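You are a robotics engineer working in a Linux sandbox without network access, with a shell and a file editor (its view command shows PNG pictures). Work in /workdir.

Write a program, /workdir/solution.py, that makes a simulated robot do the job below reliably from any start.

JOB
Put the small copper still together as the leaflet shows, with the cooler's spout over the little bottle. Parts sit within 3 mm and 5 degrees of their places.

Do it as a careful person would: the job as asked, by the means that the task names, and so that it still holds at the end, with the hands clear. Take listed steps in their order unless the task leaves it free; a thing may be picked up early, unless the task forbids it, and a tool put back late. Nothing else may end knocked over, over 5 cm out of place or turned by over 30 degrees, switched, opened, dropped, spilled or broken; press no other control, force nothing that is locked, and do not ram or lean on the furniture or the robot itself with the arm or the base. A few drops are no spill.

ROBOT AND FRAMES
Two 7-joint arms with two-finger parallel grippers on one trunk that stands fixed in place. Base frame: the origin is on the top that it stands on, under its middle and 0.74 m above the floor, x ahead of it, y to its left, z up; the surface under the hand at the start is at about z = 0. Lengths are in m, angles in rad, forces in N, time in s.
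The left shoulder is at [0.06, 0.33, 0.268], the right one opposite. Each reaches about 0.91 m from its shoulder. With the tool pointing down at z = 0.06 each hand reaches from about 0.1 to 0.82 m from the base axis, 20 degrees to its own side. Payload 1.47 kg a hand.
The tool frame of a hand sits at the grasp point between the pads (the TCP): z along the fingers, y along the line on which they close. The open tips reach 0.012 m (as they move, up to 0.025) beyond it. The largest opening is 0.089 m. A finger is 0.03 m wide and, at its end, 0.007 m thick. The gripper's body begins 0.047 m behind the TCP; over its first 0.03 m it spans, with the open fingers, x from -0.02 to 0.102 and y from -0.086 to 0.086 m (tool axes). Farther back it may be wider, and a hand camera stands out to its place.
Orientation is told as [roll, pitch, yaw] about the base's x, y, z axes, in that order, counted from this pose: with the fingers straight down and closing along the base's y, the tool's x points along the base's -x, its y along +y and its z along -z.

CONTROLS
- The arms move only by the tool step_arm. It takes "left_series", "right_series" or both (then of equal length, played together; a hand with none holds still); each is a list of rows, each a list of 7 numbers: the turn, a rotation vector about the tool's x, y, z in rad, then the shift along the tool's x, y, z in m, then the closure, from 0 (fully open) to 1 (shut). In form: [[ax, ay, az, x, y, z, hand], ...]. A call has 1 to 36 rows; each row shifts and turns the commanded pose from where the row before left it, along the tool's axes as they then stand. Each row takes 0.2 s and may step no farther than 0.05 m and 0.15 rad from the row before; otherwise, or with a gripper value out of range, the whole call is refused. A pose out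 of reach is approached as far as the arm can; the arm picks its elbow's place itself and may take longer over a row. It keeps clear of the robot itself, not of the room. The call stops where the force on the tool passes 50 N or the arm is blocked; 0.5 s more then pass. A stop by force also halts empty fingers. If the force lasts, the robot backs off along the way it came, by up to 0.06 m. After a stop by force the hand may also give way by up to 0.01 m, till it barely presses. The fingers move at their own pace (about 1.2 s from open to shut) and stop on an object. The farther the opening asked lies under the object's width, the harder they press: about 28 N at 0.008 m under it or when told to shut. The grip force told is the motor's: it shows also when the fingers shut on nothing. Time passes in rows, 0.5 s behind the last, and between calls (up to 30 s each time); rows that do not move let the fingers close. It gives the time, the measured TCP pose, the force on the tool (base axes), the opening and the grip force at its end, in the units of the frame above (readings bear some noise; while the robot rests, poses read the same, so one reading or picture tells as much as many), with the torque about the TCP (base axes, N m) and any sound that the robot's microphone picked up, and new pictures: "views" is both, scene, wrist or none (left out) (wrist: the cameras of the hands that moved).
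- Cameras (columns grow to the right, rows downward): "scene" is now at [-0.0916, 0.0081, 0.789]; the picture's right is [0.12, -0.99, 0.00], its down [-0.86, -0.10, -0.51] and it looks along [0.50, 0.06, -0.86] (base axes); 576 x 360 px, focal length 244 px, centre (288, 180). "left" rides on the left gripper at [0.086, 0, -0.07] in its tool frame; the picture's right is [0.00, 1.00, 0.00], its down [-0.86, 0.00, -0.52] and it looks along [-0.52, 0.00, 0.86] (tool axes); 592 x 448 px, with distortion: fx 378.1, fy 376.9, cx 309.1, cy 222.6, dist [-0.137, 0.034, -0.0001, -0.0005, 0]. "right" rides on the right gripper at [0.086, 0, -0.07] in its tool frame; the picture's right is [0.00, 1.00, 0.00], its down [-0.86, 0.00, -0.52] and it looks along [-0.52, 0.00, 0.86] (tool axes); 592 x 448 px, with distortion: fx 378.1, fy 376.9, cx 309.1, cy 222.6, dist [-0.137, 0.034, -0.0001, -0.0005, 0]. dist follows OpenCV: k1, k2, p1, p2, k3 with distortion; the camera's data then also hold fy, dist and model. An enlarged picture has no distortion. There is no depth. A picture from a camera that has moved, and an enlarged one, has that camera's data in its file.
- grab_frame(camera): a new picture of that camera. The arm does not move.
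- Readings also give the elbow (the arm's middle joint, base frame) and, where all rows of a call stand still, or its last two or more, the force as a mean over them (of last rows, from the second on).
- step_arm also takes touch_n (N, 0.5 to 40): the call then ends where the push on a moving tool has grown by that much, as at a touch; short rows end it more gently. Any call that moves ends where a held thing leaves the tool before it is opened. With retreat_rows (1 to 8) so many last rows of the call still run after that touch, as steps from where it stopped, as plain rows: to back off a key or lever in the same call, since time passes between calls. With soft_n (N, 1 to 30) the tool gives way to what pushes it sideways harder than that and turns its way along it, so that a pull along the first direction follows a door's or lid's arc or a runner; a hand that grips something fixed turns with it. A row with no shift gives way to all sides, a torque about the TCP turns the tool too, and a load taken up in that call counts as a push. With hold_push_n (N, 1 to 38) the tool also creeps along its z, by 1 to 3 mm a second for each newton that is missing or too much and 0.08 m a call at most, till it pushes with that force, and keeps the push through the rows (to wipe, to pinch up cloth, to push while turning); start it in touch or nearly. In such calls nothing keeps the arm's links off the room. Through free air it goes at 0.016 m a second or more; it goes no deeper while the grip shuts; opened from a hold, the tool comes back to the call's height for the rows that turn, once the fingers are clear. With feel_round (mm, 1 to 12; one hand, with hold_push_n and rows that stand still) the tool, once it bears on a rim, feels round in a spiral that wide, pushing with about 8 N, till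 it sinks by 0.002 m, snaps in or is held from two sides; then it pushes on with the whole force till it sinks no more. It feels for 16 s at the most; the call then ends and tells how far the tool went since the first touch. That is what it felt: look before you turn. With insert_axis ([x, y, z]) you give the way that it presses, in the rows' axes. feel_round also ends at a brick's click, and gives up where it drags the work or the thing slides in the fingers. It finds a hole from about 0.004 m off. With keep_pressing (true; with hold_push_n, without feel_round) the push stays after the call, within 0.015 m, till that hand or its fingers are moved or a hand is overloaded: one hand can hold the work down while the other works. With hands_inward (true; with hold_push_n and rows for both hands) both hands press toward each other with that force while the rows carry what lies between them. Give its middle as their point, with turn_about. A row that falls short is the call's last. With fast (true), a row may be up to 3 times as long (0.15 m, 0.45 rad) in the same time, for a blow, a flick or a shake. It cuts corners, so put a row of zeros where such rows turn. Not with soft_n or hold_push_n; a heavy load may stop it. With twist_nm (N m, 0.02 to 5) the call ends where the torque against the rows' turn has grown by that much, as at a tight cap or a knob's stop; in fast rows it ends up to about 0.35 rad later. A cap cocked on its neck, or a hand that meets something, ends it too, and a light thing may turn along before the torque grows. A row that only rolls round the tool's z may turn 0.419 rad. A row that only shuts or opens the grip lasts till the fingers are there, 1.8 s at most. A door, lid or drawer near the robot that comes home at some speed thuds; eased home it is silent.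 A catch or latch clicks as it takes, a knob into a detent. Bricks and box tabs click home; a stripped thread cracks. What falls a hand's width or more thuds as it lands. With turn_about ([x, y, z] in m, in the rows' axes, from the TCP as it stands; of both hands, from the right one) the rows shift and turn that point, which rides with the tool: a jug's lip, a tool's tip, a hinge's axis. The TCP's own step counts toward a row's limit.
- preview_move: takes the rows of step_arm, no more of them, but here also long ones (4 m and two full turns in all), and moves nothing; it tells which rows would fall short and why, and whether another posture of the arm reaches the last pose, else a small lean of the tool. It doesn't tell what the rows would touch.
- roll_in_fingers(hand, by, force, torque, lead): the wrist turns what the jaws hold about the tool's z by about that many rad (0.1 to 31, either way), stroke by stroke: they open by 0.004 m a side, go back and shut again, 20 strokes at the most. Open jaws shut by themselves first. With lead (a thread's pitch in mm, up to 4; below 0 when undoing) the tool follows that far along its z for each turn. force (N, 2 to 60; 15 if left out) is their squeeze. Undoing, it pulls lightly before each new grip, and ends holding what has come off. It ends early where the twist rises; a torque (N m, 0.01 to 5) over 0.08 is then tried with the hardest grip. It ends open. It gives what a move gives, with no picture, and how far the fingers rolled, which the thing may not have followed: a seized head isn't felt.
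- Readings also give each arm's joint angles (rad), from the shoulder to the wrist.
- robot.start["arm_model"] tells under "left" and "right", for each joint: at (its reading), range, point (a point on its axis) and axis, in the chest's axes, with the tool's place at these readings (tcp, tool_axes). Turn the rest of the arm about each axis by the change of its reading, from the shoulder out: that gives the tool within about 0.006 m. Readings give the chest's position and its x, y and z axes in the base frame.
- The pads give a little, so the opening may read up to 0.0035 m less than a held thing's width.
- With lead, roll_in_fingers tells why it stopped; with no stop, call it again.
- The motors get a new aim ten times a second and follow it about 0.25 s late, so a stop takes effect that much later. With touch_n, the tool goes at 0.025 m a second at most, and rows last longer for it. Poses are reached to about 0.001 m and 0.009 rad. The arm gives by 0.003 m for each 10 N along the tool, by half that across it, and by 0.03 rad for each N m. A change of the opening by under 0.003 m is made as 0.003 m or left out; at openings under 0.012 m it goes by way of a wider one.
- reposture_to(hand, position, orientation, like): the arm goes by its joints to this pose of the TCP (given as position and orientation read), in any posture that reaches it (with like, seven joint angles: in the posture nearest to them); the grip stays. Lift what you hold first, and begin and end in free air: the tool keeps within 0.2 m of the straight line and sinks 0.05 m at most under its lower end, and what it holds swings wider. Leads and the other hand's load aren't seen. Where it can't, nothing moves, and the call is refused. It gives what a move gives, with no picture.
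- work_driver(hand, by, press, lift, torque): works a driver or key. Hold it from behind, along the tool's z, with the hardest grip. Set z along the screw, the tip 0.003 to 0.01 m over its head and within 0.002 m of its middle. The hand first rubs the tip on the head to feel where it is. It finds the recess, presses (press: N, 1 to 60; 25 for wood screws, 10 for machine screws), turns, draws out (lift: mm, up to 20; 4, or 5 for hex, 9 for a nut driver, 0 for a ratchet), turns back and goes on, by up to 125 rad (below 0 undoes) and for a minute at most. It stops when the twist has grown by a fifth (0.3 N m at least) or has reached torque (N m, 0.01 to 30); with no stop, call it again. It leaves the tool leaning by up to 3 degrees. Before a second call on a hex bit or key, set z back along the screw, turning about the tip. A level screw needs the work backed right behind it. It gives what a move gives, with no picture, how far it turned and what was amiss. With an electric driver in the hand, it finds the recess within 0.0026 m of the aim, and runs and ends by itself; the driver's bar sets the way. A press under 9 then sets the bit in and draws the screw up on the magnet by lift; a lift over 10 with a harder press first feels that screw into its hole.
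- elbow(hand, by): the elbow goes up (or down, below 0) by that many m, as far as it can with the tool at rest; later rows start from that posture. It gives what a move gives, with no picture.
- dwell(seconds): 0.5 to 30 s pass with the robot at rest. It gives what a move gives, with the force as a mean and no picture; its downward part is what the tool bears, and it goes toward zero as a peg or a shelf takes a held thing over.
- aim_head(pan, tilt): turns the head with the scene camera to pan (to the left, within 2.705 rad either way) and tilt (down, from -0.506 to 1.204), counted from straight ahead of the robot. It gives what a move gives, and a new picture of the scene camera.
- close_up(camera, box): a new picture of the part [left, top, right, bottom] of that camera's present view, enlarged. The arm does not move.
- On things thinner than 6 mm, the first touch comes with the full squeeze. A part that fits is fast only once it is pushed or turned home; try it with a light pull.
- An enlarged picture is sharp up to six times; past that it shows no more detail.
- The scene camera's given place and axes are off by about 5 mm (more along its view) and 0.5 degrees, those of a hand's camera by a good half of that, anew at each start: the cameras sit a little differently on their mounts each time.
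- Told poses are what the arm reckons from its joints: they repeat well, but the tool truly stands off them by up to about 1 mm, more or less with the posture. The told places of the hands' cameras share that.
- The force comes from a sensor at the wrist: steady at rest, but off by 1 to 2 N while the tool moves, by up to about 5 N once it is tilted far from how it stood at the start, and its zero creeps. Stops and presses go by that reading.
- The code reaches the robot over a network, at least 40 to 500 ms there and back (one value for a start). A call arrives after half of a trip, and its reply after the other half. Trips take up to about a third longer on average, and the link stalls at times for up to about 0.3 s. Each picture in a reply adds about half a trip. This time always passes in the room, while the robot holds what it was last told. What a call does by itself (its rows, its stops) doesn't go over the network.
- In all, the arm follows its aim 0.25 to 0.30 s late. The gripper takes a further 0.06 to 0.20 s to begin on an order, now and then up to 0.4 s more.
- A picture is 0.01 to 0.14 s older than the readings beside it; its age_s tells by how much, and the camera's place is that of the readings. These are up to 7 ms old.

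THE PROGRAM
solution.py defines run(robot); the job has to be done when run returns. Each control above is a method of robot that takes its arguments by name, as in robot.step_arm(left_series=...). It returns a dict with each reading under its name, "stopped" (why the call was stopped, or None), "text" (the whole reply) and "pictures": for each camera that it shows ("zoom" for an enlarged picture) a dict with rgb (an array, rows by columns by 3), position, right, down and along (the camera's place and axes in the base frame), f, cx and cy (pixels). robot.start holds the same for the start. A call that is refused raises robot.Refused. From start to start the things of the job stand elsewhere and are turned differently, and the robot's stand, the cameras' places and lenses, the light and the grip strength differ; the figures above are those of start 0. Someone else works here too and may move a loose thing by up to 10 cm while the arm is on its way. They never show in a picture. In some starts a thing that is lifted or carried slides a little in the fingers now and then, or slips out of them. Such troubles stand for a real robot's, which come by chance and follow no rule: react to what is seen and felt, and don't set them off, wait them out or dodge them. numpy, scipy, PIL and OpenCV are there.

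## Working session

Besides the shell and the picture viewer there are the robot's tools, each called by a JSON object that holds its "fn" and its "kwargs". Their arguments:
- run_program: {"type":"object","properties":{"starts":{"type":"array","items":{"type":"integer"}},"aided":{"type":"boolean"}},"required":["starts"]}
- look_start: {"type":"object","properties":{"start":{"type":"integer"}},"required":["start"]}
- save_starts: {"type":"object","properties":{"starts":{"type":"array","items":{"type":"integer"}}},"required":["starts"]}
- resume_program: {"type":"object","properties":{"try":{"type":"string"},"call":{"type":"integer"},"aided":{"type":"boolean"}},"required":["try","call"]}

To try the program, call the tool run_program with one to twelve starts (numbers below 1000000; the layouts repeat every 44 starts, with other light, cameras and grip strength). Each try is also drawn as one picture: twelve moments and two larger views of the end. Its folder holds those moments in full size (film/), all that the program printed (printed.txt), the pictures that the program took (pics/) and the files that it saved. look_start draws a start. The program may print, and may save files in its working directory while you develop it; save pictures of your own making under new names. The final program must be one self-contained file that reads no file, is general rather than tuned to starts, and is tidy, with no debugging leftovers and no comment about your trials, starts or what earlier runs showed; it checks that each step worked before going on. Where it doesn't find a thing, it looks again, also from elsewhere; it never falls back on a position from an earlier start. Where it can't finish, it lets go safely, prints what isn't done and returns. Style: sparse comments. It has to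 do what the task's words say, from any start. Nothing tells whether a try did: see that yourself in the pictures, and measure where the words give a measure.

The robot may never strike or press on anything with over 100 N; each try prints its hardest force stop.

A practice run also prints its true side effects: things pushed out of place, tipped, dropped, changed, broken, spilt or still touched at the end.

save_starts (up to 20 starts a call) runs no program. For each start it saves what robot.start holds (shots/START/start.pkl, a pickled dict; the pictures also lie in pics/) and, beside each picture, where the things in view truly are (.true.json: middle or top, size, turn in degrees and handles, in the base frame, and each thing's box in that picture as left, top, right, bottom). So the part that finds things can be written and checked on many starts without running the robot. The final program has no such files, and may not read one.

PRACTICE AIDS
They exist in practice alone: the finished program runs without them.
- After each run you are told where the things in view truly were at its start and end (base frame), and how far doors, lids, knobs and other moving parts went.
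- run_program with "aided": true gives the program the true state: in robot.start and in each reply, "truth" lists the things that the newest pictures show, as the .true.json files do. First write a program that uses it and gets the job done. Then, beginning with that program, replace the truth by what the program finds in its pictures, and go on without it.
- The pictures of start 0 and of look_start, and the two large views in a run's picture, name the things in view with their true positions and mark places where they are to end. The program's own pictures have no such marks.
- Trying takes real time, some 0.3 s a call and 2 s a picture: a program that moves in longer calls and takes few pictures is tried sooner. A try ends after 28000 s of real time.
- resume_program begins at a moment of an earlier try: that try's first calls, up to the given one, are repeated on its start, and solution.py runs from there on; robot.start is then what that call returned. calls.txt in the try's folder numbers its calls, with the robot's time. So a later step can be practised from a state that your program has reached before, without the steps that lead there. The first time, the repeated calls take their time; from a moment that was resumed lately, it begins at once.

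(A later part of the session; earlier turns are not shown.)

```bash
cd /workdir && cat src/a_geometry.py src/b_models.py
```

```text
"""Puts the small copper still together in the order of its leaflet."""
from contextlib import suppress
from copy import copy
from dataclasses import dataclass
from functools import cached_property, lru_cache
from itertools import islice, product

import cv2
import numpy as np
from scipy.ndimage import gaussian_filter, map_coordinates, maximum_filter
from scipy.spatial.distance import cdist
from scipy.spatial.transform import Rotation

MM = 0.001
UP = np.array([0.0, 0.0, 1.0])
DOWNWARD = np.diag([-1.0, 1.0, -1.0])


# ---------------------------------------------------------------- frames

def unit(v):
    v = np.asarray(v, float)
    return v / np.maximum(np.linalg.norm(v, axis=-1, keepdims=True), 1e-12)


def rot(vector):
    return Rotation.from_rotvec(vector).as_matrix()


def rotvec(matrix):
    return Rotation.from_matrix(matrix).as_rotvec()


def frame(position=(0, 0, 0), axes=np.eye(3)):
    position, axes = np.asarray(position, float), np.asarray(axes, float)
    out = np.zeros(np.broadcast_shapes(position.shape[:-1], axes.shape[:-2]) + (4, 4))
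    out[..., :3, :3], out[..., :3, 3], out[..., 3, 3] = axes, position, 1
    return out


def apply(pose, points):
    return np.asarray(points) @ np.swapaxes(pose[..., :3, :3], -1, -2) + (
        pose[:3, 3] if pose.ndim == 2 else pose[..., None, :3, 3])


def inverse(pose):
    back = np.swapaxes(pose[..., :3, :3], -1, -2)
    return frame(-(back @ pose[..., :3, 3:])[..., 0], back)


def shifted(pose, by):
    return frame(pose[..., :3, 3] + by, pose[..., :3, :3])


def spin(angle):
    return frame(axes=rot(np.multiply.outer(angle, UP)))


def swing(a, b):
    """The smallest rotation that takes direction a to direction b."""
    axis = np.cross(a, b)
    sine = np.linalg.norm(axis, axis=-1, keepdims=True)
    axis = np.where(sine < 1e-9, [1.0, 0, 0], unit(axis))
    return rot(axis * np.arctan2(sine, np.sum(a * b, axis=-1, keepdims=True)))


def angle_between(a, b):
    return np.arccos(np.clip(np.sum(unit(a) * unit(b), axis=-1), -1, 1))


def apart(a, b):
    """Distance and angle between two poses."""
    return np.linalg.norm(a[:3, 3] - b[:3, 3]), np.linalg.norm(rotvec(a[:3, :3].T @ b[:3, :3]))


def wrap(angle):
    return (angle + np.pi) % (2 * np.pi) - np.pi


def heading(v):
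    return np.arctan2(v[..., 1], v[..., 0])


def around(angle):
    return np.stack([np.cos(angle), np.sin(angle), np.zeros_like(angle)], -1)


def to_polyline(points, corners):
    """Distance of points to each piece of a polyline."""
    start, along = corners[:-1], np.diff(corners, axis=0)
    offset = points[..., None, :] - start
    share = np.clip(np.sum(offset * along, -1) / np.sum(along ** 2, -1), 0, 1)
    return np.linalg.norm(offset - share[..., None] * along, axis=-1)


def lattice(*axes):
    return np.stack(np.meshgrid(*axes, indexing="ij"), -1)


def ramp(x, low, high):
    return np.clip((x - low) / (high - low), 0, 1)


def spaced(a, b, pitch):
    count = max(1, int(round(np.linalg.norm(b - a) / pitch)))
    return a + np.outer((np.arange(count) + 0.5) / count, b - a)


# ---------------------------------------------------------------- solids
# Each gives its signed distance, balls (x, y, z, radius) that stand for it in collision checks, and its edges as
# seen from an eye: points, tangents and outward normals.

class Lathe:
    """Solid of revolution. The outline (r, z in mm) runs counterclockwise; paint has a letter for each piece."""
    CELL = 0.4 * MM

    def __init__(self, outline, paint, at=(0, 0, 0)):
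        self.outline = np.array(outline, float) * MM
        self.paint, self.at = paint, np.array(at, float) * MM
        along = unit(np.diff(self.outline, axis=0))
        self.normals = np.stack([along[:, 1], -along[:, 0]], -1)
        self.low = np.array([0, self.outline[:, 1].min() - 8 * MM])
        self.high = self.outline.max(0) + 8 * MM
        self.field = None
        reach = np.array([self.outline[:, 0].max()] * 2)
        self.bounds = self.at + [[*-reach, self.outline[:, 1].min()], [*reach, self.outline[:, 1].max()]]

    def _cells(self, points):
        if self.field is None:
            grid = lattice(*[np.arange(a, b + 2 * self.CELL, self.CELL) for a, b in zip(self.low, self.high)])
            gaps = to_polyline(grid, self.outline)
            corners = np.round((self.outline - self.low)[:, ::-1] / self.CELL * 16).astype(np.int32)
            inside = cv2.fillPoly(np.zeros(grid.shape[:2], np.uint8), [corners], 1, shift=4)
            self.field = np.where(inside, -1, 1) * gaps.min(-1)
            self.letters = np.array(list(self.paint))[gaps.argmin(-1)]
        p = points - self.at
        r, z = np.hypot(p[..., 0], p[..., 1]), p[..., 2]
        rc, zc = np.minimum(r, self.high[0]), np.clip(z, self.low[1], self.high[1])
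        cells = (rc / self.CELL + 0.5).astype(int), ((zc - self.low[1]) / self.CELL + 0.5).astype(int)
        return cells, np.hypot(r - rc, z - zc)

    def distance(self, points):
        cells, beyond = self._cells(points)
        return self.field[cells] + beyond

    def colour(self, points):
        cells, _ = self._cells(points)
        return self.letters[cells]

    def balls(self):
        rings = np.concatenate([self.outline] + [spaced(a, b, 12 * MM) for a, b in zip(self.outline, self.outline[1:])
                                                 if np.linalg.norm(b - a) > 14 * MM])
        points = [r * around(np.linspace(0, 2 * np.pi, int(r * 600) + 1, endpoint=False)) + z * UP for r, z in rings]
        return np.pad(np.concatenate(points) + self.at, ((0, 0), (0, 1)))

    def edges(self, eye, pitch):
        eye = eye - self.at
        span, bearing = max(np.hypot(*eye[:2]), 1e-6), heading(eye)
        ends, normals = self.outline, self.normals
        found = []
        for a, b, (nr, nz) in zip(ends[:-1], ends[1:], normals):
            cosine = (nr * a[0] - nz * (eye[2] - a[1])) / (nr * span) if nr > 1e-3 else 2
            if abs(cosine) < 1 and np.linalg.norm(b - a) > 2.5 * MM:
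                rz = spaced(a, b, pitch)
                for side in (-1, 1):
                    out = around(bearing + side * np.arccos(cosine))
                    found.append((rz @ [out, UP], np.tile(unit(b - a) @ [out, UP], (len(rz), 1)),
                                  np.tile(nr * out + nz * UP, (len(rz), 1))))
        closed = ends[0, 0] > 0
        for i in range(0 if closed else 1, len(ends) - 1):
            (r, z), before, after = ends[i], normals[i - 1], normals[i]
            out = around(np.linspace(0, 2 * np.pi, max(8, int(2 * np.pi * r / pitch)), endpoint=False))
            points = r * out + z * UP
            faces = [np.sum((n[0] * out + n[1] * UP) * (eye - points), -1) > 0 for n in (before, after)]
            crease = before @ after < 0.6 or self.paint[i - 1] != self.paint[i]
            keep = (faces[0] != faces[1]) | (faces[0] & crease)
            mean = unit(before + after)
            found.append((points[keep], np.cross(UP, out[keep]), mean[0] * out[keep] + mean[1] * UP))
        points, tangents, outward = map(np.concatenate, zip(*found))
        return points + self.at, tangents, outward


class Tube:
    def __init__(self, centre_line, radius, paint):
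        self.line, self.radius, self.paint = np.array(centre_line, float) * MM, radius * MM, paint
        self.bounds = np.array([self.line.min(0) - self.radius, self.line.max(0) + self.radius])

    def distance(self, points):
        gap = to_polyline(points, self.line).min(-1) - self.radius
        for end, inner in (self.line[:2], self.line[:-3:-1]):
            past = (points - end) @ unit(end - inner)
            near = np.linalg.norm(points - end, axis=-1) < 2 * self.radius
            gap = np.where(near, np.maximum(gap, past), gap)
        return gap

    def colour(self, points):
        return np.full(points.shape[:-1], self.paint)

    def samples(self, pitch):
        runs = [spaced(a, b, pitch) for a, b in zip(self.line[:-1], self.line[1:])]
        along = np.repeat(unit(np.diff(self.line, axis=0)), [len(r) for r in runs], axis=0)
        return np.concatenate(runs), along

    def balls(self):
        return np.pad(self.samples(self.radius)[0], ((0, 0), (0, 1)), constant_values=self.radius)

    def edges(self, eye, pitch):
        centres, along = self.samples(pitch)
        side = unit(np.cross(along, eye - centres))
        found = [(centres + s * self.radius * side, along, s * side) for s in (-1, 1)]
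        for end, inner in (self.line[:2], self.line[:-3:-1]):
            axis = unit(end - inner)
            count = max(8, int(4 * np.pi * self.radius / pitch))
            out = around(np.linspace(0, 2 * np.pi, count, endpoint=False)) @ swing(UP, axis).T
            out = out[(out @ (eye - end) > 0) | (axis @ (eye - end) > 0)]
            found.append((end + self.radius * out, np.cross(axis, out), unit(out + axis)))
        return tuple(map(np.concatenate, zip(*found)))


class Block:
    """Box between two corners (mm), with round wells (x, y, radius, floor height) sunk from its top."""

    def __init__(self, low, high, paint="w", wells=()):
        self.bounds, self.paint = np.array([low, high], float) * MM, paint
        self.wells = np.array(wells, float).reshape(-1, 4) * MM

    def distance(self, points):
        q = np.abs(points - self.bounds.mean(0)) - np.diff(self.bounds, axis=0)[0] / 2
        gap = np.linalg.norm(np.maximum(q, 0), axis=-1) + np.minimum(q.max(-1), 0)
        for x, y, radius, floor in self.wells:
            within = radius - np.hypot(points[..., 0] - x, points[..., 1] - y)
            gap = np.maximum(gap, np.minimum(within, points[..., 2] - floor))
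        return gap

    def colour(self, points):
        return np.full(points.shape[:-1], self.paint)

    def balls(self):
        radius = min(np.ptp(self.bounds, axis=0).min() / 2, 12 * MM)
        pitch = max(1.5 * radius, 8 * MM)
        grid = lattice(*[np.linspace(a, b, int(np.ceil((b - a - 1e-6) / pitch)) + 1)
                         for a, b in zip(self.bounds[0] + radius, self.bounds[1] - radius)])
        return np.pad(grid.reshape(-1, 3), ((0, 0), (0, 1)), constant_values=radius)

    def edges(self, eye, pitch):
        (x0, y0, _), (x1, y1, top) = self.bounds
        ring = np.array([[x0, y0, top], [x1, y0, top], [x1, y1, top], [x0, y1, top], [x0, y0, top]])
        found = []
        for a, b in zip(ring[:-1], ring[1:]):
            points, along = spaced(a, b, 2 * pitch), unit(b - a)
            found.append((points, np.tile(along, (len(points), 1)),
                          np.tile(unit(np.cross(along, UP) + UP), (len(points), 1))))
        for x, y, radius, _ in self.wells:
            rim = min([top] + [w[3] for w in self.wells if w[2] > radius and np.hypot(w[0] - x, w[1] - y) < radius])
            out = around(np.linspace(0, 2 * np.pi, int(2 * np.pi * radius / pitch), endpoint=False))
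            found.append(([x, y, rim] + radius * out, np.cross(UP, out), unit(UP - out)))
        return tuple(map(np.concatenate, zip(*found)))


class Balls:
    def __init__(self, balls):
        self.centres, self.radii = balls[:, :3], balls[:, 3]
        self.bounds = np.array([(self.centres - balls[:, 3:]).min(0), (self.centres + balls[:, 3:]).max(0)])

    def distance(self, points):
        gaps = cdist(points.reshape(-1, 3), self.centres) - self.radii
        return gaps.min(-1).reshape(points.shape[:-1])

    def balls(self):
        return np.column_stack([self.centres, self.radii])


class Shape:
    def __init__(self, *solids):
        self.solids = solids
        corners = np.concatenate([s.bounds for s in solids])
        self.bounds = np.array([corners.min(0), corners.max(0)])
        self.middle = self.bounds.mean(0)
        self.radius = np.linalg.norm(self.bounds[1] - self.middle)

    def distance(self, points):
        return np.min([s.distance(points) for s in self.solids], axis=0)

    def colour(self, points):
        nearest = np.argmin([s.distance(points) for s in self.solids], axis=0)
        return np.choose(nearest, [s.colour(points) for s in self.solids])

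    @cached_property
    def balls(self):
        return np.concatenate([s.balls() for s in self.solids])

    def edges(self, eye, pitch):
        return tuple(map(np.concatenate, zip(*[s.edges(eye, pitch) for s in self.solids])))

    def blocks(self, points, eye):
        """Which of the points this shape hides from the eye."""
        hidden = np.zeros(len(points), bool)
        rays = eye - points
        rays[np.abs(rays) < 1e-9] = 1e-9
        for solid in self.solids:
            cuts = (solid.bounds[:, None] - points) / rays
            enter, leave = np.maximum(cuts.min(0).max(-1), 0), np.minimum(cuts.max(0).min(-1), 1)
            cross = np.flatnonzero((enter < leave) & ~hidden)
            if len(cross):
                steps = np.linspace(enter[cross], leave[cross], 40 if isinstance(solid, Lathe) else 20)
                hidden[cross] = solid.distance(points[cross] + steps[..., None] * rays[cross]).min(0) < -0.1 * MM
        return hidden


# ---------------------------------------------------------------- the kit (mm)
# Paints: c copper, b brass, k black, u blue, v lavender, w wood or anything else.

BOARD_TOP, PLATE_TOP = 12, 34
FIRE_WELL, BOTTLE_WELL, CUP = (4.6, 59.9), (-36.3, -70.1), (21.9, -70.1)

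# The stand's frame lies on the table under its middle, with x along its short side, from the bottle to the cup.
STAND = Shape(
    Block((-61.8, -114.8, BOARD_TOP), (61.8, 114.8, PLATE_TOP),
          wells=[(*FIRE_WELL, 29.5, 24), (*FIRE_WELL, 18.1, 18), (*BOTTLE_WELL, 14.8, 24)]),
    Lathe([(0, 34), (20, 34), (20, 39), (11.5, 47), (15, 80), (11.5, 104), (18, 112), (18, 119), (31.9, 119),
           (31.9, 131.8), (29.8, 131.8), (28.5, 122), (0, 122)], "wwwwwwwbbbbb", (*CUP, 0)))
BOARD = Shape(Block((-115.5, -360, 0), (134.5, 360, BOARD_TOP)))
TABLE = np.array([[-400, -570], [285, 580]]) * MM
FURNITURE = Shape(Block((-800, -1000, -100), (900, 1000, 0)), Block((286, 10, 0), (900, 600, 100)),
                  Block((264, 0, 92), (900, 600, 138)), Block((480, -1000, 0), (900, 1000, 500)))
HOLDER = Shape(Block((69, -331, BOARD_TOP), (102, -171, 42.5)),
               Lathe([(0, 42), (10, 42), (10, 64), (0, 64)], "www", (85, -184, 0)))

# The leaflet stands like a tent. Its frame lies in the middle of its front foot.
LEAFLET_FACE, LEAFLET_BACK = Shape(Block((0, -212, 0), (40, 212, 283))), Shape(Block((96, -212, 0), (195, 212, 267)))
LEAFLET_LEAN = frame(axes=rot([0, 0.35, 0]))

# The robot's own fixed parts, in the base frame.
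TRUNK = Shape(Lathe([(0, 0), (52, 0), (52, 100), (0, 100)], "www"), Block((-40, -30, 60), (62, 30, 140)),
              *[Lathe([(0, 0), (65, 0), (65, 12), (50, 20), (52, 150), (66, 200), (66, 300), (0, 320)], "w" * 7,
                      (60, y, 0)) for y in (-330, 330)])
MAST = Shape(Block((-130, -35, 100), (15, 35, 300)), Block((-180, -35, 300), (-40, 35, 850)))
ROBOT = (TRUNK, np.eye(4)), (MAST, np.eye(4))


def bend(centre, radius, start, end, plane):
    angles = np.radians(np.linspace(start, end, 6))
    return list(np.array(centre) + radius * np.stack([np.cos(angles), np.sin(angles)], -1) @ np.array(plane))


class Part:
    """hue is the paint that gives it away; grips are the round stretches (radius, from z, to z) to hold it by, and
    spans (x, from z, to z) the places where the fingers can close along its z instead."""

    def __init__(self, name, hue, grips, *solids, spans=()):
        self.name, self.hue, self.grips, self.spans = name, hue, np.array(grips) * MM, np.array(spans) * MM
        self.shape, self.body = Shape(*solids), Shape(solids[0])
        self.round = len(solids) == 1
        self.paints = sorted(set("".join(s.paint for s in solids)) - {"w"})


XZ = [(1, 0, 0), (0, 0, 1)]
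BURNER = Part("burner", "b", [(5, 28.5, 35.8), (17.5, 2, 22)], Lathe(
    [(0, 0), (15.7, 0), (17.5, 2), (17.5, 21.8), (9, 28), (5, 28), (5, 35.8), (2.4, 35.8), (1.9, 43.4), (0, 43.4)],
    "bbbbbbbww"))
DRUM = Part("drum", "k", [(28.8, 2, 55)], Lathe(
    [(25.9, 0), (27.3, 0), (28.8, 2), (28.8, 55.2), (25.9, 55.2), (25.9, 0)], "kkkkk"))
BOILER = Part("boiler", "c", [(26.5, 62, 83.5), (24.8, 0, 6.5)], Lathe(
    [(0, 0), (23.3, 0), (24.8, 2), (24.8, 6.5), (32.5, 6.5), (41, 16.5), (44.3, 28.5), (46.2, 29.5), (46.2, 32.5),
     (44.5, 33.5), (43.2, 44.5), (35, 56), (26.5, 61.5), (26.5, 83.6), (24.6, 83.6), (23.5, 81), (23.5, 61.5),
     (0, 61.5)], "ccccccbbbcccccccc"))
COLUMN = Part("column", "cv", [(26.5, 11, 52)], Lathe(
    [(0, 0), (21, 0), (22.5, 2), (22.5, 11), (26.5, 11), (26.5, 36), (26.5, 52), (24.6, 52), (23.5, 49),
     (23.5, 38), (0, 38)], "bbbbbccccv"))
HEAD = Part("head", "c", [(9, 58.5, 74), (28.9, 20, 32)], Lathe(
    [(0, 0), (21, 0), (22.5, 2), (22.5, 11), (26.4, 11), (28.9, 20.5), (28.9, 32), (22.8, 45.5), (9, 58.2), (9, 74),
     (6.8, 74), (5.5, 71), (5.5, 58), (0, 58)], "ccccccccbbbbc"), spans=[(0, 0, 74)])
BOTTLE = Part("bottle", "u", [(14, 2, 39.5), (8, 51, 60)], Lathe(
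    [(0, 0), (12.3, 0), (14, 2), (14, 39.5), (8, 51), (8, 60), (6, 60), (6, 48), (0, 48)], "uuuuuuuu"),
    spans=[(0, 0, 60)])
COOLER = Part("cooler", "c", [(27.2, 2, 79), (9, 80, 96)], Lathe(
    [(0, 0), (25.4, 0), (27.2, 2), (27.2, 36.3), (28, 38), (27.2, 39.7), (27.2, 69.3), (28, 71), (27.2, 72.7),
     (27.2, 79.2), (8.8, 79.2), (8.8, 96.2), (6.8, 96.2), (5.8, 93), (5.8, 80), (0, 80)], "cccbbcbbccbbbbc"),
    Tube([(26, 0, 25.3), *bend((48, 0, 13.4), 10, 87, 0, XZ), (58, 0, 3)], 2.5, "b"))
# The pipe's z runs along its handle toward the short leg, and its legs point along x.
PIPE = Part("pipe", "c", [(9, -22, 22)], Lathe([(0, -22.2), (9, -22.2), (9, 22.2), (0, 22.2)], "www"),
            Tube([(88, 0, -65.7), *bend((24.5, 0, -41.2), 24.5, 270, 180, XZ),
                  *bend((24.5, 0, 41.2), 24.5, 180, 90, XZ), (51, 0, 65.7)], 4.2, "c"),
            spans=[(38, 61.5, 69.9), (38, -69.9, -61.5), (55, -69.9, -61.5)])
PARTS = (BURNER, DRUM, BOILER, COLUMN, HEAD, BOTTLE, COOLER, PIPE)

SOCKET_DEPTH, SHORT_LEG = 0.017, 0.051
ALLOWED_GAP, ALLOWED_ANGLE = 3 * MM, np.radians(5)


def pipe_between(short_end, long_end):
    """The pipe's pose with its legs at two points, the short one's height deciding."""
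    along = unit((short_end - long_end) * [1, 1, 0])
    return frame((short_end + long_end) / 2 * [1, 1, 0] + (short_end[2] + SHORT_LEG) * UP,
                 np.column_stack([-UP, np.cross(along, -UP), along]))


def on_stand(spot, height):
    return frame(np.array([*spot, height]) * MM)


SEATS = {BURNER: on_stand(FIRE_WELL, 18), DRUM: on_stand(FIRE_WELL, 24), BOILER: on_stand(FIRE_WELL, 70),
         COLUMN: on_stand(FIRE_WELL, 142), HEAD: on_stand(FIRE_WELL, 182.3), BOTTLE: on_stand(BOTTLE_WELL, 24),
         COOLER: on_stand(CUP, 122) @ spin(np.pi)}
SEATS[PIPE] = pipe_between(SEATS[HEAD][:3, 3] + (0.074 - SOCKET_DEPTH) * UP, SEATS[COOLER][:3, 3])
PIPE_IN_HOLDER = pipe_between(np.array([84.5, -184.3, 49.5]) * MM, np.array([84.5, -315.7, 12]) * MM)
BENEATH = {DRUM: BURNER, BOILER: DRUM, COLUMN: BOILER, HEAD: COLUMN}


def fingertip(width):
    """How far the tips reach beyond the TCP at an opening."""
    return np.sqrt(0.055 ** 2 - (0.0355 - (0.089 - width) / 2) ** 2) - 0.030


@lru_cache(200)
def gripper(width, margin=0):
    half, tip = width / 2 / MM, fingertip(width) / MM
    corners = [((-22, -52, -80), (22, 52, -47)), ((-40, -54, -160), (40, 54, -80))]
    for side in (-1, 1):
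        for x, inner, outer, back, front in ((16, 0, 7, 45, 0), (10, 6, 13.5, 47, 8), (16, -2, 21, 74, 44),
                                             (13, 11, 46, 99, 56)):
            y = sorted((side * (half + inner), side * (half + outer)))
            corners.append(((-x, y[0], tip - back), (x, y[1], tip - front)))
    return Shape(*[Block(np.subtract(low, margin), np.add(high, margin)) for low, high in corners])


CAMERA = Shape(Block((66, -26, -104), (112, 26, -50)), Block((35, -16, -135), (95, 16, -85)))
FULL_OPENING, GAPE = 0.089, 0.008


@lru_cache(200)
def hand_balls(width):
    """The hand with its fingers on a thing of that width, and opened to take it."""
    opened = gripper(min(width + GAPE, FULL_OPENING))
    balls = np.concatenate([gripper(width).balls, Shape(*opened.solids[2:]).balls, CAMERA.balls])
    balls[:, 3] += 4 * MM * (balls[:, 2] < -0.04)
    return balls
```

```bash
cd /workdir && cat src/c_edges.py src/d_search.py
```

```text
# ---------------------------------------------------------------- pictures and edge fitting

PAINTS = "cbkuvw"
GAMMA = 2.2
LINEAR = ((np.arange(256, dtype=np.float32) + 10) / 255) ** GAMMA


class View:
    """An undistorted picture, with the camera's pose and the things known to stand in front of it."""

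    def __init__(self, camera, picture, mount, masks=()):
        self.camera, self.picture, self.mount, self.masks = camera, picture, mount, list(masks)
        self.rgb = np.asarray(picture["rgb"], np.uint8)
        self.told = frame(picture["position"], Rotation.from_matrix(
            np.array([picture["right"], picture["down"], picture["along"]]).T).as_matrix())
        self.f, self.centre = picture["f"], np.array([picture["cx"], picture["cy"]]) - 0.5
        self.size = np.array(self.rgb.shape[1::-1])
        self.cache = {}

    @property
    def pose(self):
        offset, seat = self.mount[self.camera]
        return shifted(self.told @ seat, offset)

    @property
    def eye(self):
        return self.pose[:3, 3]

    def remounted(self, mount):
        view = copy(self)
        view.mount = mount
        return view

    def masked(self, *things):
        return View(self.camera, self.picture, self.mount, self.masks + list(things))

    def pixels(self, local):
        return self.centre + self.f * local[..., :2] / np.maximum(local[..., 2:], 1e-3)

    def project(self, points):
        return self.pixels(apply(inverse(self.pose), points))

    def contains(self, pixels, margin=0):
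        return np.all((pixels >= margin) & (pixels <= self.size - 1 - margin), -1)

    def on_plane(self, pixels, height):
        rays = np.concatenate([(pixels - self.centre) / self.f, np.ones_like(pixels[..., :1])], -1)
        rays = rays @ self.pose[:3, :3].T
        return self.eye + rays * (height - self.eye[2]) / np.minimum(rays[..., 2:], -1e-3)

    def smooth(self, sigma):
        return cv2.GaussianBlur(self.rgb.astype(np.float32), (0, 0), sigma)

    def linear(self, sigma):
        """The smoothed picture in linear light, where bright things don't look larger than they are."""
        return cv2.GaussianBlur(LINEAR[self.rgb], (0, 0), sigma)

    @cached_property
    def clear(self):
        """1 where the picture shows the table or things on it, 0 where a mask covers them."""
        mask = np.ones(self.rgb.shape[:2], np.uint8)
        for shape, pose in self.masks:
            for solid in shape.solids:
                balls = Shape(solid).balls
                local = apply(inverse(self.pose) @ pose, balls[:, :3])
                front = local[:, 2] > balls[:, 3] + 0.01
                pixels, radii = self.pixels(local[front]), 2 + 1.2 * self.f * balls[front, 3] / local[front, 2]
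                for pixel, radius in zip(pixels, radii):
                    cv2.circle(mask, pixel.astype(int), int(radius), 0, -1)
                if front.any() and not isinstance(solid, Balls):
                    cv2.fillConvexPoly(mask, cv2.convexHull(pixels.astype(np.int32)), 0)
        return mask

    def paints(self):
        """How much each pixel looks like each paint, judged against the wood around it."""
        spots = self.on_plane(lattice(np.arange(0, self.size[0], 4), np.arange(0, self.size[1], 4)), 0)
        table = np.all(np.abs(spots[..., :2] - (0.3, 0.05)) < (0.3, 0.55), -1).T & (self.clear[::4, ::4] > 0)
        wood = np.median(self.rgb[::4, ::4][table | (table.mean() < 0.05)], axis=0).astype(np.float32)
        red, light, blue = np.moveaxis(np.log((self.smooth(0.7) + 8) / (wood + 8)), -1, 0)
        red, blue = red - light, blue - light
        warm = red + 0.25 * light
        copper = ramp(warm, 0.1, 0.25)
        lavender = ramp(blue, 0.35, 0.65) * ramp(red, -0.3, -0.1) * ramp(-light, 0, 0.5)
        return dict(c=copper, v=lavender, u=ramp(blue - red, 0.95, 1.15),
                    b=ramp(0.3 * light - blue, 0.1, 0.3) * ramp(-warm, -0.35, -0.2),
                    k=ramp(-light, 0.6, 1.1) * (1 - copper), p=ramp(blue - red, 0.35, 0.55) * ramp(light, -0.1, 0.2))

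    def slopes(self):
        """Edge strength of each pixel, for edges that run in each of eight directions."""
        image = self.smooth(0.9)
        dx, dy = (cv2.Sobel(image, -1, *order, ksize=1) for order in ((1, 0), (0, 1)))
        across = np.array([np.linalg.norm(dy * np.cos(a) - dx * np.sin(a), axis=-1)
                           for a in np.arange(8, dtype=np.float32) * np.pi / 8])
        strength = np.maximum(across - 1.5 * np.roll(across, 4, 0), 0) / (4 + 0.06 * np.linalg.norm(image, axis=-1))
        return strength ** 2 / (strength ** 2 + 1)

    def layers(self, blur):
        """Edge and paint maps in one stack, with edges widened by blur pixels and an empty border."""
        if not self.cache:
            paints = self.paints()
            maps = [*self.slopes(), *(paints[c] for c in PAINTS[:-1]), np.ones_like(self.clear)]
            self.cache[0] = np.array([255 * layer for layer in maps]).astype(np.uint8)
        if blur not in self.cache:
            stack = self.cache[0].copy()
            kernel = cv2.getStructuringElement(cv2.MORPH_ELLIPSE, (2 * (blur // 2) + 1,) * 2)
            stack[:8] = [cv2.GaussianBlur(cv2.dilate(slope, kernel), (0, 0), 0.5 * blur) for slope in stack[:8]]
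            self.cache[blur] = np.pad(stack * self.clear, ((0, 0), (1, 1), (1, 1)))
        return self.cache[blur]

    def hidden(self, points, others=()):
        out = np.zeros(len(points), bool)
        for shape, pose in self.masks + list(others):
            back = inverse(pose)
            out |= shape.blocks(apply(back, points), apply(back, self.eye))
        return out


def nudge(x):
    return frame(x[:3], rot(x[3:6]))


def visible_edges(view, shape, pose, others, count):
    """Points on a shape's edges that a view shows, with their tangents, in the shape's frame."""
    eye = apply(inverse(pose), view.eye)
    points, tangents, outward = shape.edges(eye, min(shape.radius, 0.15) * 12 / count)
    keep = view.contains(view.project(apply(pose, points)), 4)
    points, tangents, lifted = points[keep], tangents[keep], (points + 0.7 * MM * outward)[keep]
    keep = ~shape.blocks(lifted, eye)
    keep[keep] = ~view.hidden(apply(pose, lifted[keep]), others)
    return points[keep], tangents[keep]


def edge_profiles(view, pixels, normals, step, half):
    """How strongly the colour changes across each edge point, at 2 * half + 1 offsets along its normal."""
    offsets = np.arange(-half - 1, half + 2) * step
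    image = view.linear(0.7 if step < 1.5 else 1.2 if step < 3 else 2.0)
    line = pixels[:, None] + offsets[:, None] * normals[:, None]
    strips = []
    for side in (-1.5, 0, 1.5):
        at = (line + side * step * normals[:, None, ::-1] * [1, -1]).astype(np.float32)
        strips.append(cv2.remap(image, at[..., 0], at[..., 1], cv2.INTER_LINEAR, borderMode=cv2.BORDER_REPLICATE))
    mean = np.mean(strips, axis=0)
    across = np.linalg.norm(mean[:, 2:] - mean[:, :-2], axis=-1)
    lengthwise = np.linalg.norm(strips[2] - strips[0], axis=-1)[:, 1:-1]
    level = cv2.blur(np.linalg.norm(mean[:, 1:-1], axis=-1), (2 * int(6 / step) + 1, 1))
    return np.maximum(across - 0.5 * lengthwise, 0) / (level * (0.11 + 0.028 * level ** (-1 / GAMMA)))


def align(sights, spread, reaches, prior=None, start=None, count=300):
    """Adjusts parameters until modelled edges lie on edges in the pictures.

    sights(x) lists (view, shape, pose, other things in the way) for parameters x. spread is how far each may be off,
    reaches how far (m) each round searches, and prior pulls them to zero. Returns x and the share of edges found
    in each sight.
    """
    spread = np.asarray(spread, float)
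    x = np.zeros(len(spread)) if start is None else np.array(start, float)
    pull = 1 / np.asarray(10 * spread if prior is None else prior, float)
    random = np.random.default_rng(0)
    half, support = 12, np.zeros(len(sights(x)))
    for reach in reaches:
        trials = [sights(x + 0.02 * d) for d in np.diag(spread)]
        jacobians, profiles, steps, owners = [], [], [], []
        for i, (view, shape, pose, others) in enumerate(sights(x)):
            points, tangents = visible_edges(view, shape, pose, others, count)
            if len(points) < 5:
                continue
            world = apply(pose, points)
            pixels = view.project(world)
            normals = unit(view.project(apply(pose, points + 1e-4 * tangents)) - pixels)[:, ::-1] * [1, -1]
            step = max(0.5, reach * view.f / np.linalg.norm(world - view.eye, axis=-1).mean() / half)
            moved = [trial[i][0].project(apply(trial[i][2], points)) - pixels for trial in trials]
            jacobians.append(np.sum(np.array(moved) * normals, -1).T / (0.02 * spread) / step)
            profiles.append(edge_profiles(view, pixels, normals, step, half))
            steps.append(np.full(len(points), step))
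            owners.append(np.full(len(points), i))
        if sum(map(len, steps)) < 20:
            return x, 0 * support
        jacobian, profile, step, owner = map(np.concatenate, (jacobians, profiles, steps, owners))
        padded = np.pad(profile, ((0, 0), (1, 1)), constant_values=np.inf)
        before, after = padded[:, :-2], padded[:, 2:]
        peak = (profile > before) & (profile >= after)
        strength = np.where(peak, profile ** 2 / (profile ** 2 + 1), 0)
        with np.errstate(invalid="ignore", divide="ignore"):
            vertex = (after - before) / (4 * profile - 2 * before - 2 * after)
        place = np.arange(-half, half + 1) + np.where(peak, vertex, 0)
        change = np.zeros(len(x))
        if reach > 1.5 * MM:
            change = consensus(strength, jacobian, spread * reach / reaches[0], x, pull, random)
        for width in (2.0, 1.5, 1.0, 1.0, 1.0):
            error = place - (jacobian @ change)[:, None]
            weight = strength * np.exp(-0.5 * (error / width) ** 2)
            weight /= weight.sum(1, keepdims=True) + 0.15
            trust = weight.sum(1) * 0.1 / width ** 2
            normal = jacobian.T @ (trust[:, None] * jacobian) + np.diag(pull ** 2)
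            change += np.linalg.solve(normal, jacobian.T @ (np.sum(weight * error, 1) * 0.1 / width ** 2)
                                      - pull ** 2 * (x + change))
        x += change
        error = (place - (jacobian @ change)[:, None]) * step[:, None]
        found = np.max(strength * np.exp(-0.5 * (error / 1.2) ** 2), 1)
        support = np.bincount(owner, found, len(support)) / (np.bincount(owner, None, len(support)) + 5)
    return x, support


def consensus(strength, jacobian, spread, x, pull, random):
    """The change of parameters that most edge points agree on, by narrowing random search."""
    half = strength.shape[1] // 2
    chosen = random.permutation(len(strength))[:500]
    strength, jacobian = strength[chosen].astype(np.float32), jacobian[chosen]
    mean, scatter = np.zeros(len(x)), np.diag(spread ** 2)
    for width in (2.0, 1.6, 1.3, 1.0, 1.0):
        table = np.pad(cv2.GaussianBlur(strength, (9, 1), width), ((0, 0), (1, 1)))
        changes = random.multivariate_normal(mean, scatter, 600, method="cholesky")
        changes[0] = mean
        cells = np.clip(np.rint(changes @ jacobian.T).astype(int) + half + 1, 0, 2 * half + 2)
        score = table[np.arange(len(table)), cells].mean(1) * width - 0.002 * np.sum(((x + changes) * pull) ** 2, 1)
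        best = changes[np.argsort(-score)[:25]]
        mean, scatter = best[:6].mean(0), 0.8 * np.atleast_2d(np.cov(best.T)) + 0.1 * scatter
    return mean


def fit_pose(shape, pose, views, spread, reaches, others=(), prior=None, pivot=None):
    """Refines a pose from views. spread (3 shifts, 3 turns) is in the axes of pivot, the shape's middle by default."""
    pivot = frame(apply(pose, shape.middle)) if pivot is None else pivot
    spread = np.asarray(spread, float)
    free = np.diag(spread)[spread > 0] > 0
    within = inverse(pivot) @ pose

    def placed(x):
        return pivot @ nudge(x @ free) @ within

    x, support = align(lambda x: [(view, shape, placed(x), others) for view in views], free @ spread, reaches,
                       None if prior is None else free @ np.asarray(prior, float))
    return placed(x), support


# ---------------------------------------------------------------- searching for parts

RIM, INSIDE, OUTSIDE = 60, 40, 24
STEP = np.radians(10)


@lru_cache(None)
def template(shape, polar, azimuth):
    """What a shape looks like from one side: edge points with tangents, painted points and points just beside it."""
    toward = np.sin(polar * STEP) * around(azimuth * STEP) + np.cos(polar * STEP) * UP
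    eye = shape.middle + 0.4 * toward
    points, tangents, outward = shape.edges(eye, shape.radius / 12)
    keep = ~shape.blocks(points + 0.7 * MM * outward, eye)
    span = np.linspace(-1.2, 1.2, 30) * shape.radius
    rays = unit(shape.middle + lattice(span, span, [0]).reshape(-1, 3) @ swing(UP, toward).T - eye)
    depth, nearest = np.full(len(rays), 0.4 - shape.radius), np.full(len(rays), np.inf)
    passing = np.zeros_like(rays)
    for _ in range(30):
        spots = eye + depth[:, None] * rays
        gap = shape.distance(spots)
        passing[gap < nearest], nearest = spots[gap < nearest], np.minimum(gap, nearest)
        depth += np.clip(gap, 0, 0.02)
    inside = passing[nearest < 0.5 * MM]
    inside = inside[shape.colour(inside) != "w"]
    outside = passing[(nearest > 2.5 * MM) & (nearest < 8 * MM)]

    def some(rows, count):
        return rows[np.random.default_rng(0).permutation(max(count, len(rows)))[:count] % len(rows)]

    inside = some(inside if len(inside) else points, INSIDE)
    return (np.concatenate([some(points[keep], RIM), inside, some(outside, OUTSIDE)]).astype(np.float32),
            some(tangents[keep], RIM).astype(np.float32), np.array([PAINTS.index(c) for c in shape.colour(inside)]))


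def likeness(part, shape, poses, views, blur, others=()):
    """How well each pose of a shape explains the edges and colours in the views, and how much of it they show."""
    total, shown = np.zeros(len(poses)), np.zeros(len(poses))
    for view in views:
        local = inverse(view.pose) @ poses
        near = np.flatnonzero(view.contains(view.pixels(apply(local, shape.middle[None])[:, 0]), -20))
        if not len(near):
            continue
        local = local[near]
        toward = unit(inverse(local)[:, :3, 3] - shape.middle)
        polar, azimuth = np.rint(angle_between(toward, UP) / STEP), np.rint(heading(toward) / STEP)
        if len(shape.solids) == 1:
            local, azimuth = local @ spin(heading(toward)), 0 * azimuth
        keys, index = np.unique(polar + 1j * azimuth, return_inverse=True)
        points, tangents, paints = (np.array(rows)[index] for rows in
                                    zip(*[template(shape, key.real, key.imag) for key in keys]))
        local = local.astype(np.float32)
        points, tangents = apply(local, points), tangents @ np.swapaxes(local[:, :3, :3], 1, 2)
        flat = points[..., :2] / np.maximum(points[..., 2:], 0.01)
        direction = np.rint(heading(tangents[..., :2] - flat[:, :RIM] * tangents[..., 2:]) * 8 / np.pi).astype(int) % 8
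        column, row = (np.clip(flat[..., i] * view.f + (view.centre[i] + 1.5), 0, view.size[i] + 1).astype(int)
                       for i in (0, 1))
        stack = view.layers(blur).reshape(14, -1)
        cells = row * (view.size[0] + 2) + column
        if others:
            cells[view.hidden(apply(view.pose, points.reshape(-1, 3)), others).reshape(cells.shape)] = 0
        rim, inside, outside = np.split(cells, [RIM, RIM + INSIDE], axis=1)
        spill = np.max([stack[8 + PAINTS.index(c)][outside] for c in part.paints], axis=0)
        total[near] += (stack[direction, rim].mean(1) + 0.5 * stack[8 + paints, inside].mean(1)
                        - 0.4 * spill.mean(1)) / 255
        shown[near] += stack[-1][cells].mean(1) / 255
    return total / (shown + 0.25), shown


def spout_likeness(pose, views):
    spout, values = COOLER.shape.solids[1], []
    for view in views:
        eye = apply(inverse(pose), view.eye)
        points, tangents, _ = spout.edges(eye, 1.5 * MM)
        pixels = view.project(apply(pose, points))
        keep = view.contains(pixels) & ~COOLER.body.blocks(points, eye)
        direction = np.rint(heading(view.project(apply(pose, points + MM * tangents)) - pixels) * 8 / np.pi)
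        column, row = (pixels[keep] + 1.5).astype(int).T
        stack = view.layers(2)
        values.append([stack[direction[keep].astype(int) % 8, row, column].sum(), stack[-1, row, column].sum()])
    found, shown = np.sum(values, axis=0)
    return found / (shown + 255 * 20)


def hole_likeness(pose, views):
    """How plainly the views show the drum's twelve air holes. They lie a little above its middle."""
    total = 0
    for view in views:
        angles = heading(apply(inverse(pose), view.eye)) + np.linspace(-1.05, 1.05, 60)
        ring = apply(pose, 0.029 * around(angles) + 0.031 * UP)
        pixels = view.project(ring)
        if view.contains(pixels).all() and not view.hidden(ring).any():
            grey = map_coordinates(np.log(view.smooth(0.8).mean(-1) + 8), pixels.T[::-1], order=1)
            total += abs(np.hanning(60) * (grey - grey.mean()) @ np.exp(12j * angles))
    return total


def hints(part, views, count, region):
    """Places on the table where the views show a part's colours."""
    spots = lattice(*[np.arange(a, b, 0.005) for a, b in region.T], [0.02, 0.04, 0.06])
    total, shown = np.zeros(spots.shape[:3]), np.zeros(spots.shape[:3])
    for view in views:
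        stack = view.layers(4)
        paint = stack[[8 + PAINTS.index(c) for c in part.hue]].max(0)
        column, row = np.moveaxis(np.clip(view.project(spots) + 1.5, 0, view.size + 1).astype(int), -1, 0)
        total += paint[row, column] / 255
        shown += stack[-1][row, column] / 255
    size = part.body.radius / 0.005
    share = total / (shown + 0.5)
    heat = (gaussian_filter(share, (0.4 * size,) * 2 + (0,)) - 0.7 * gaussian_filter(share, (size,) * 2 + (0,))).max(-1)
    peaks = np.flatnonzero((heat == maximum_filter(heat, 7)) & (heat > 0.03))
    return spots[:, :, 0].reshape(-1, 3)[peaks[np.argsort(-heat.flat[peaks])[:count]]]


def changed_places(before, after, count):
    """Places on the table where two views from the same place differ the most."""
    a, b = (np.log(view.smooth(1.5) + 8) for view in (before, after))
    change = np.linalg.norm(a - b - np.median(a - b, axis=(0, 1)), axis=-1) * before.clear * after.clear
    spots = after.on_plane(lattice(*map(np.arange, after.size)), 0.03).transpose(1, 0, 2)
    heat = gaussian_filter(np.minimum(change, 0.5), 6) * np.all(np.abs(spots[..., :2] - (0.3, 0)) < (0.4, 0.7), -1)
    peaks = np.flatnonzero((heat == maximum_filter(heat, 25)) & (heat > 0.1))
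    return spots.reshape(-1, 3)[peaks[np.argsort(-heat.flat[peaks])[:count]]]


def anneal(rate, poses, shift, turn, settle, random):
    """Climbs from a crowd of poses to the best few that differ. rate(poses, blur) scores them."""
    poses = settle(poses)
    scores, starts = rate(poses, 4), []
    while len(starts) < 4 and scores.max() > -1:
        starts.append(poses[scores.argmax()])
        scores[angle_between(poses[:, :3, 2], starts[-1][:3, 2]) < 0.6] = -1
    best = np.repeat(np.array(starts)[:, None], 4, axis=1)
    for scale, blur in ((1, 4), (0.7, 4), (0.5, 2), (0.35, 2), (0.25, 1), (0.15, 1)):
        crowd = np.tile(best, (1, 20, 1, 1))
        noise = random.normal(size=(2, crowd.size // 16, 3)) * scale * (np.arange(crowd.size // 16) % 80 >= 4)[:, None]
        flat = crowd.reshape(-1, 4, 4)
        flat = settle(frame(flat[:, :3, 3] + noise[0] * shift, rot(noise[1] * turn) @ flat[:, :3, :3]))
        scores = rate(flat, blur).reshape(len(best), -1)
        order = np.argsort(-scores, axis=1)[:, :4]
        best = np.take_along_axis(flat.reshape(crowd.shape), order[..., None, None], axis=1)
    order = np.argsort(-scores.max(1))
    return best[order, 0], scores.max(1)[order]


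def rested(shape, poses, ground):
    """The poses lowered or raised until the shape rests on the ground, a function of position."""
    points = apply(poses, shape.balls[:, :3])
    return shifted(poses, np.outer(np.max(ground(points) - points[..., 2] + shape.balls[:, 3], axis=1), UP))


def figure(part):
    """What the search goes by. The cooler's spout is looked for afterward."""
    return part.body if part is COOLER else part.shape


def end_for_end(part, pose):
    middle = part.body.middle - 8 * MM * UP * (part is COOLER)
    return pose @ frame(middle, rot([np.pi, 0, 0])) @ frame(-middle)


def oddness(pose):
    """A handicap for standing upside down: it is rare, and a plain underside matches too easily."""
    return 0.35 * (pose[2, 2] < -0.8)


def search_near(part, spot, views, ground, random):
    """The best poses of a part that rests near a spot, with their scores."""
    shape, count = figure(part), 8000 if part is PIPE else 2800
    if part is PIPE:
        angles = random.normal(0, [0, 0.15, 0.3], (count, 3)) * random.uniform(0, 2, (count, 1)) + [0, np.pi / 2, 0]
        angles += np.column_stack([random.uniform(0, 7, count), np.zeros(count), random.choice([-1.5, 1.5], count)])
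        axes = Rotation.from_euler("ZYZ", angles).as_matrix()
    else:
        lean = random.choice([0, 0, 0.4, 0.4, 0.8, 1.2, 1.57, 1.57, 1.57, 2, 2, 3], count)
        axes = rot(random.normal(lean, 0.08)[:, None] * around(random.uniform(0, 7, count)))
    centred = frame(-shape.middle)
    scatter = random.normal(size=(count, 3)) * (0.6 if part is PIPE else 0.17) * shape.radius

    def rate(poses, blur):
        return likeness(part, shape, poses @ centred, views, blur)[0]

    def settle(poses):
        return rested(shape, poses @ centred, ground) @ inverse(centred)

    poses, scores = anneal(rate, frame(spot + scatter, axes), 3 * MM, 0.15, settle, random)
    return list(zip(scores, poses @ centred))


def search_about(part, pose, views, random):
    """The best poses of a part near a given one, on whatever it may rest, with their scores."""
    shape = figure(part)
    centred = frame(-shape.middle)
    noise = random.normal(size=(2, 1500, 3)) * random.uniform(0, 1, (1500, 1))
    crowd = frame(apply(pose, shape.middle) + 0.012 * noise[0], rot(0.3 * noise[1]) @ pose[:3, :3])
    poses, scores = anneal(lambda poses, blur: likeness(part, shape, poses @ centred, views, blur)[0],
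                           crowd, 3 * MM, 0.1, lambda poses: poses, random)
    return list(zip(scores, poses @ centred))
```

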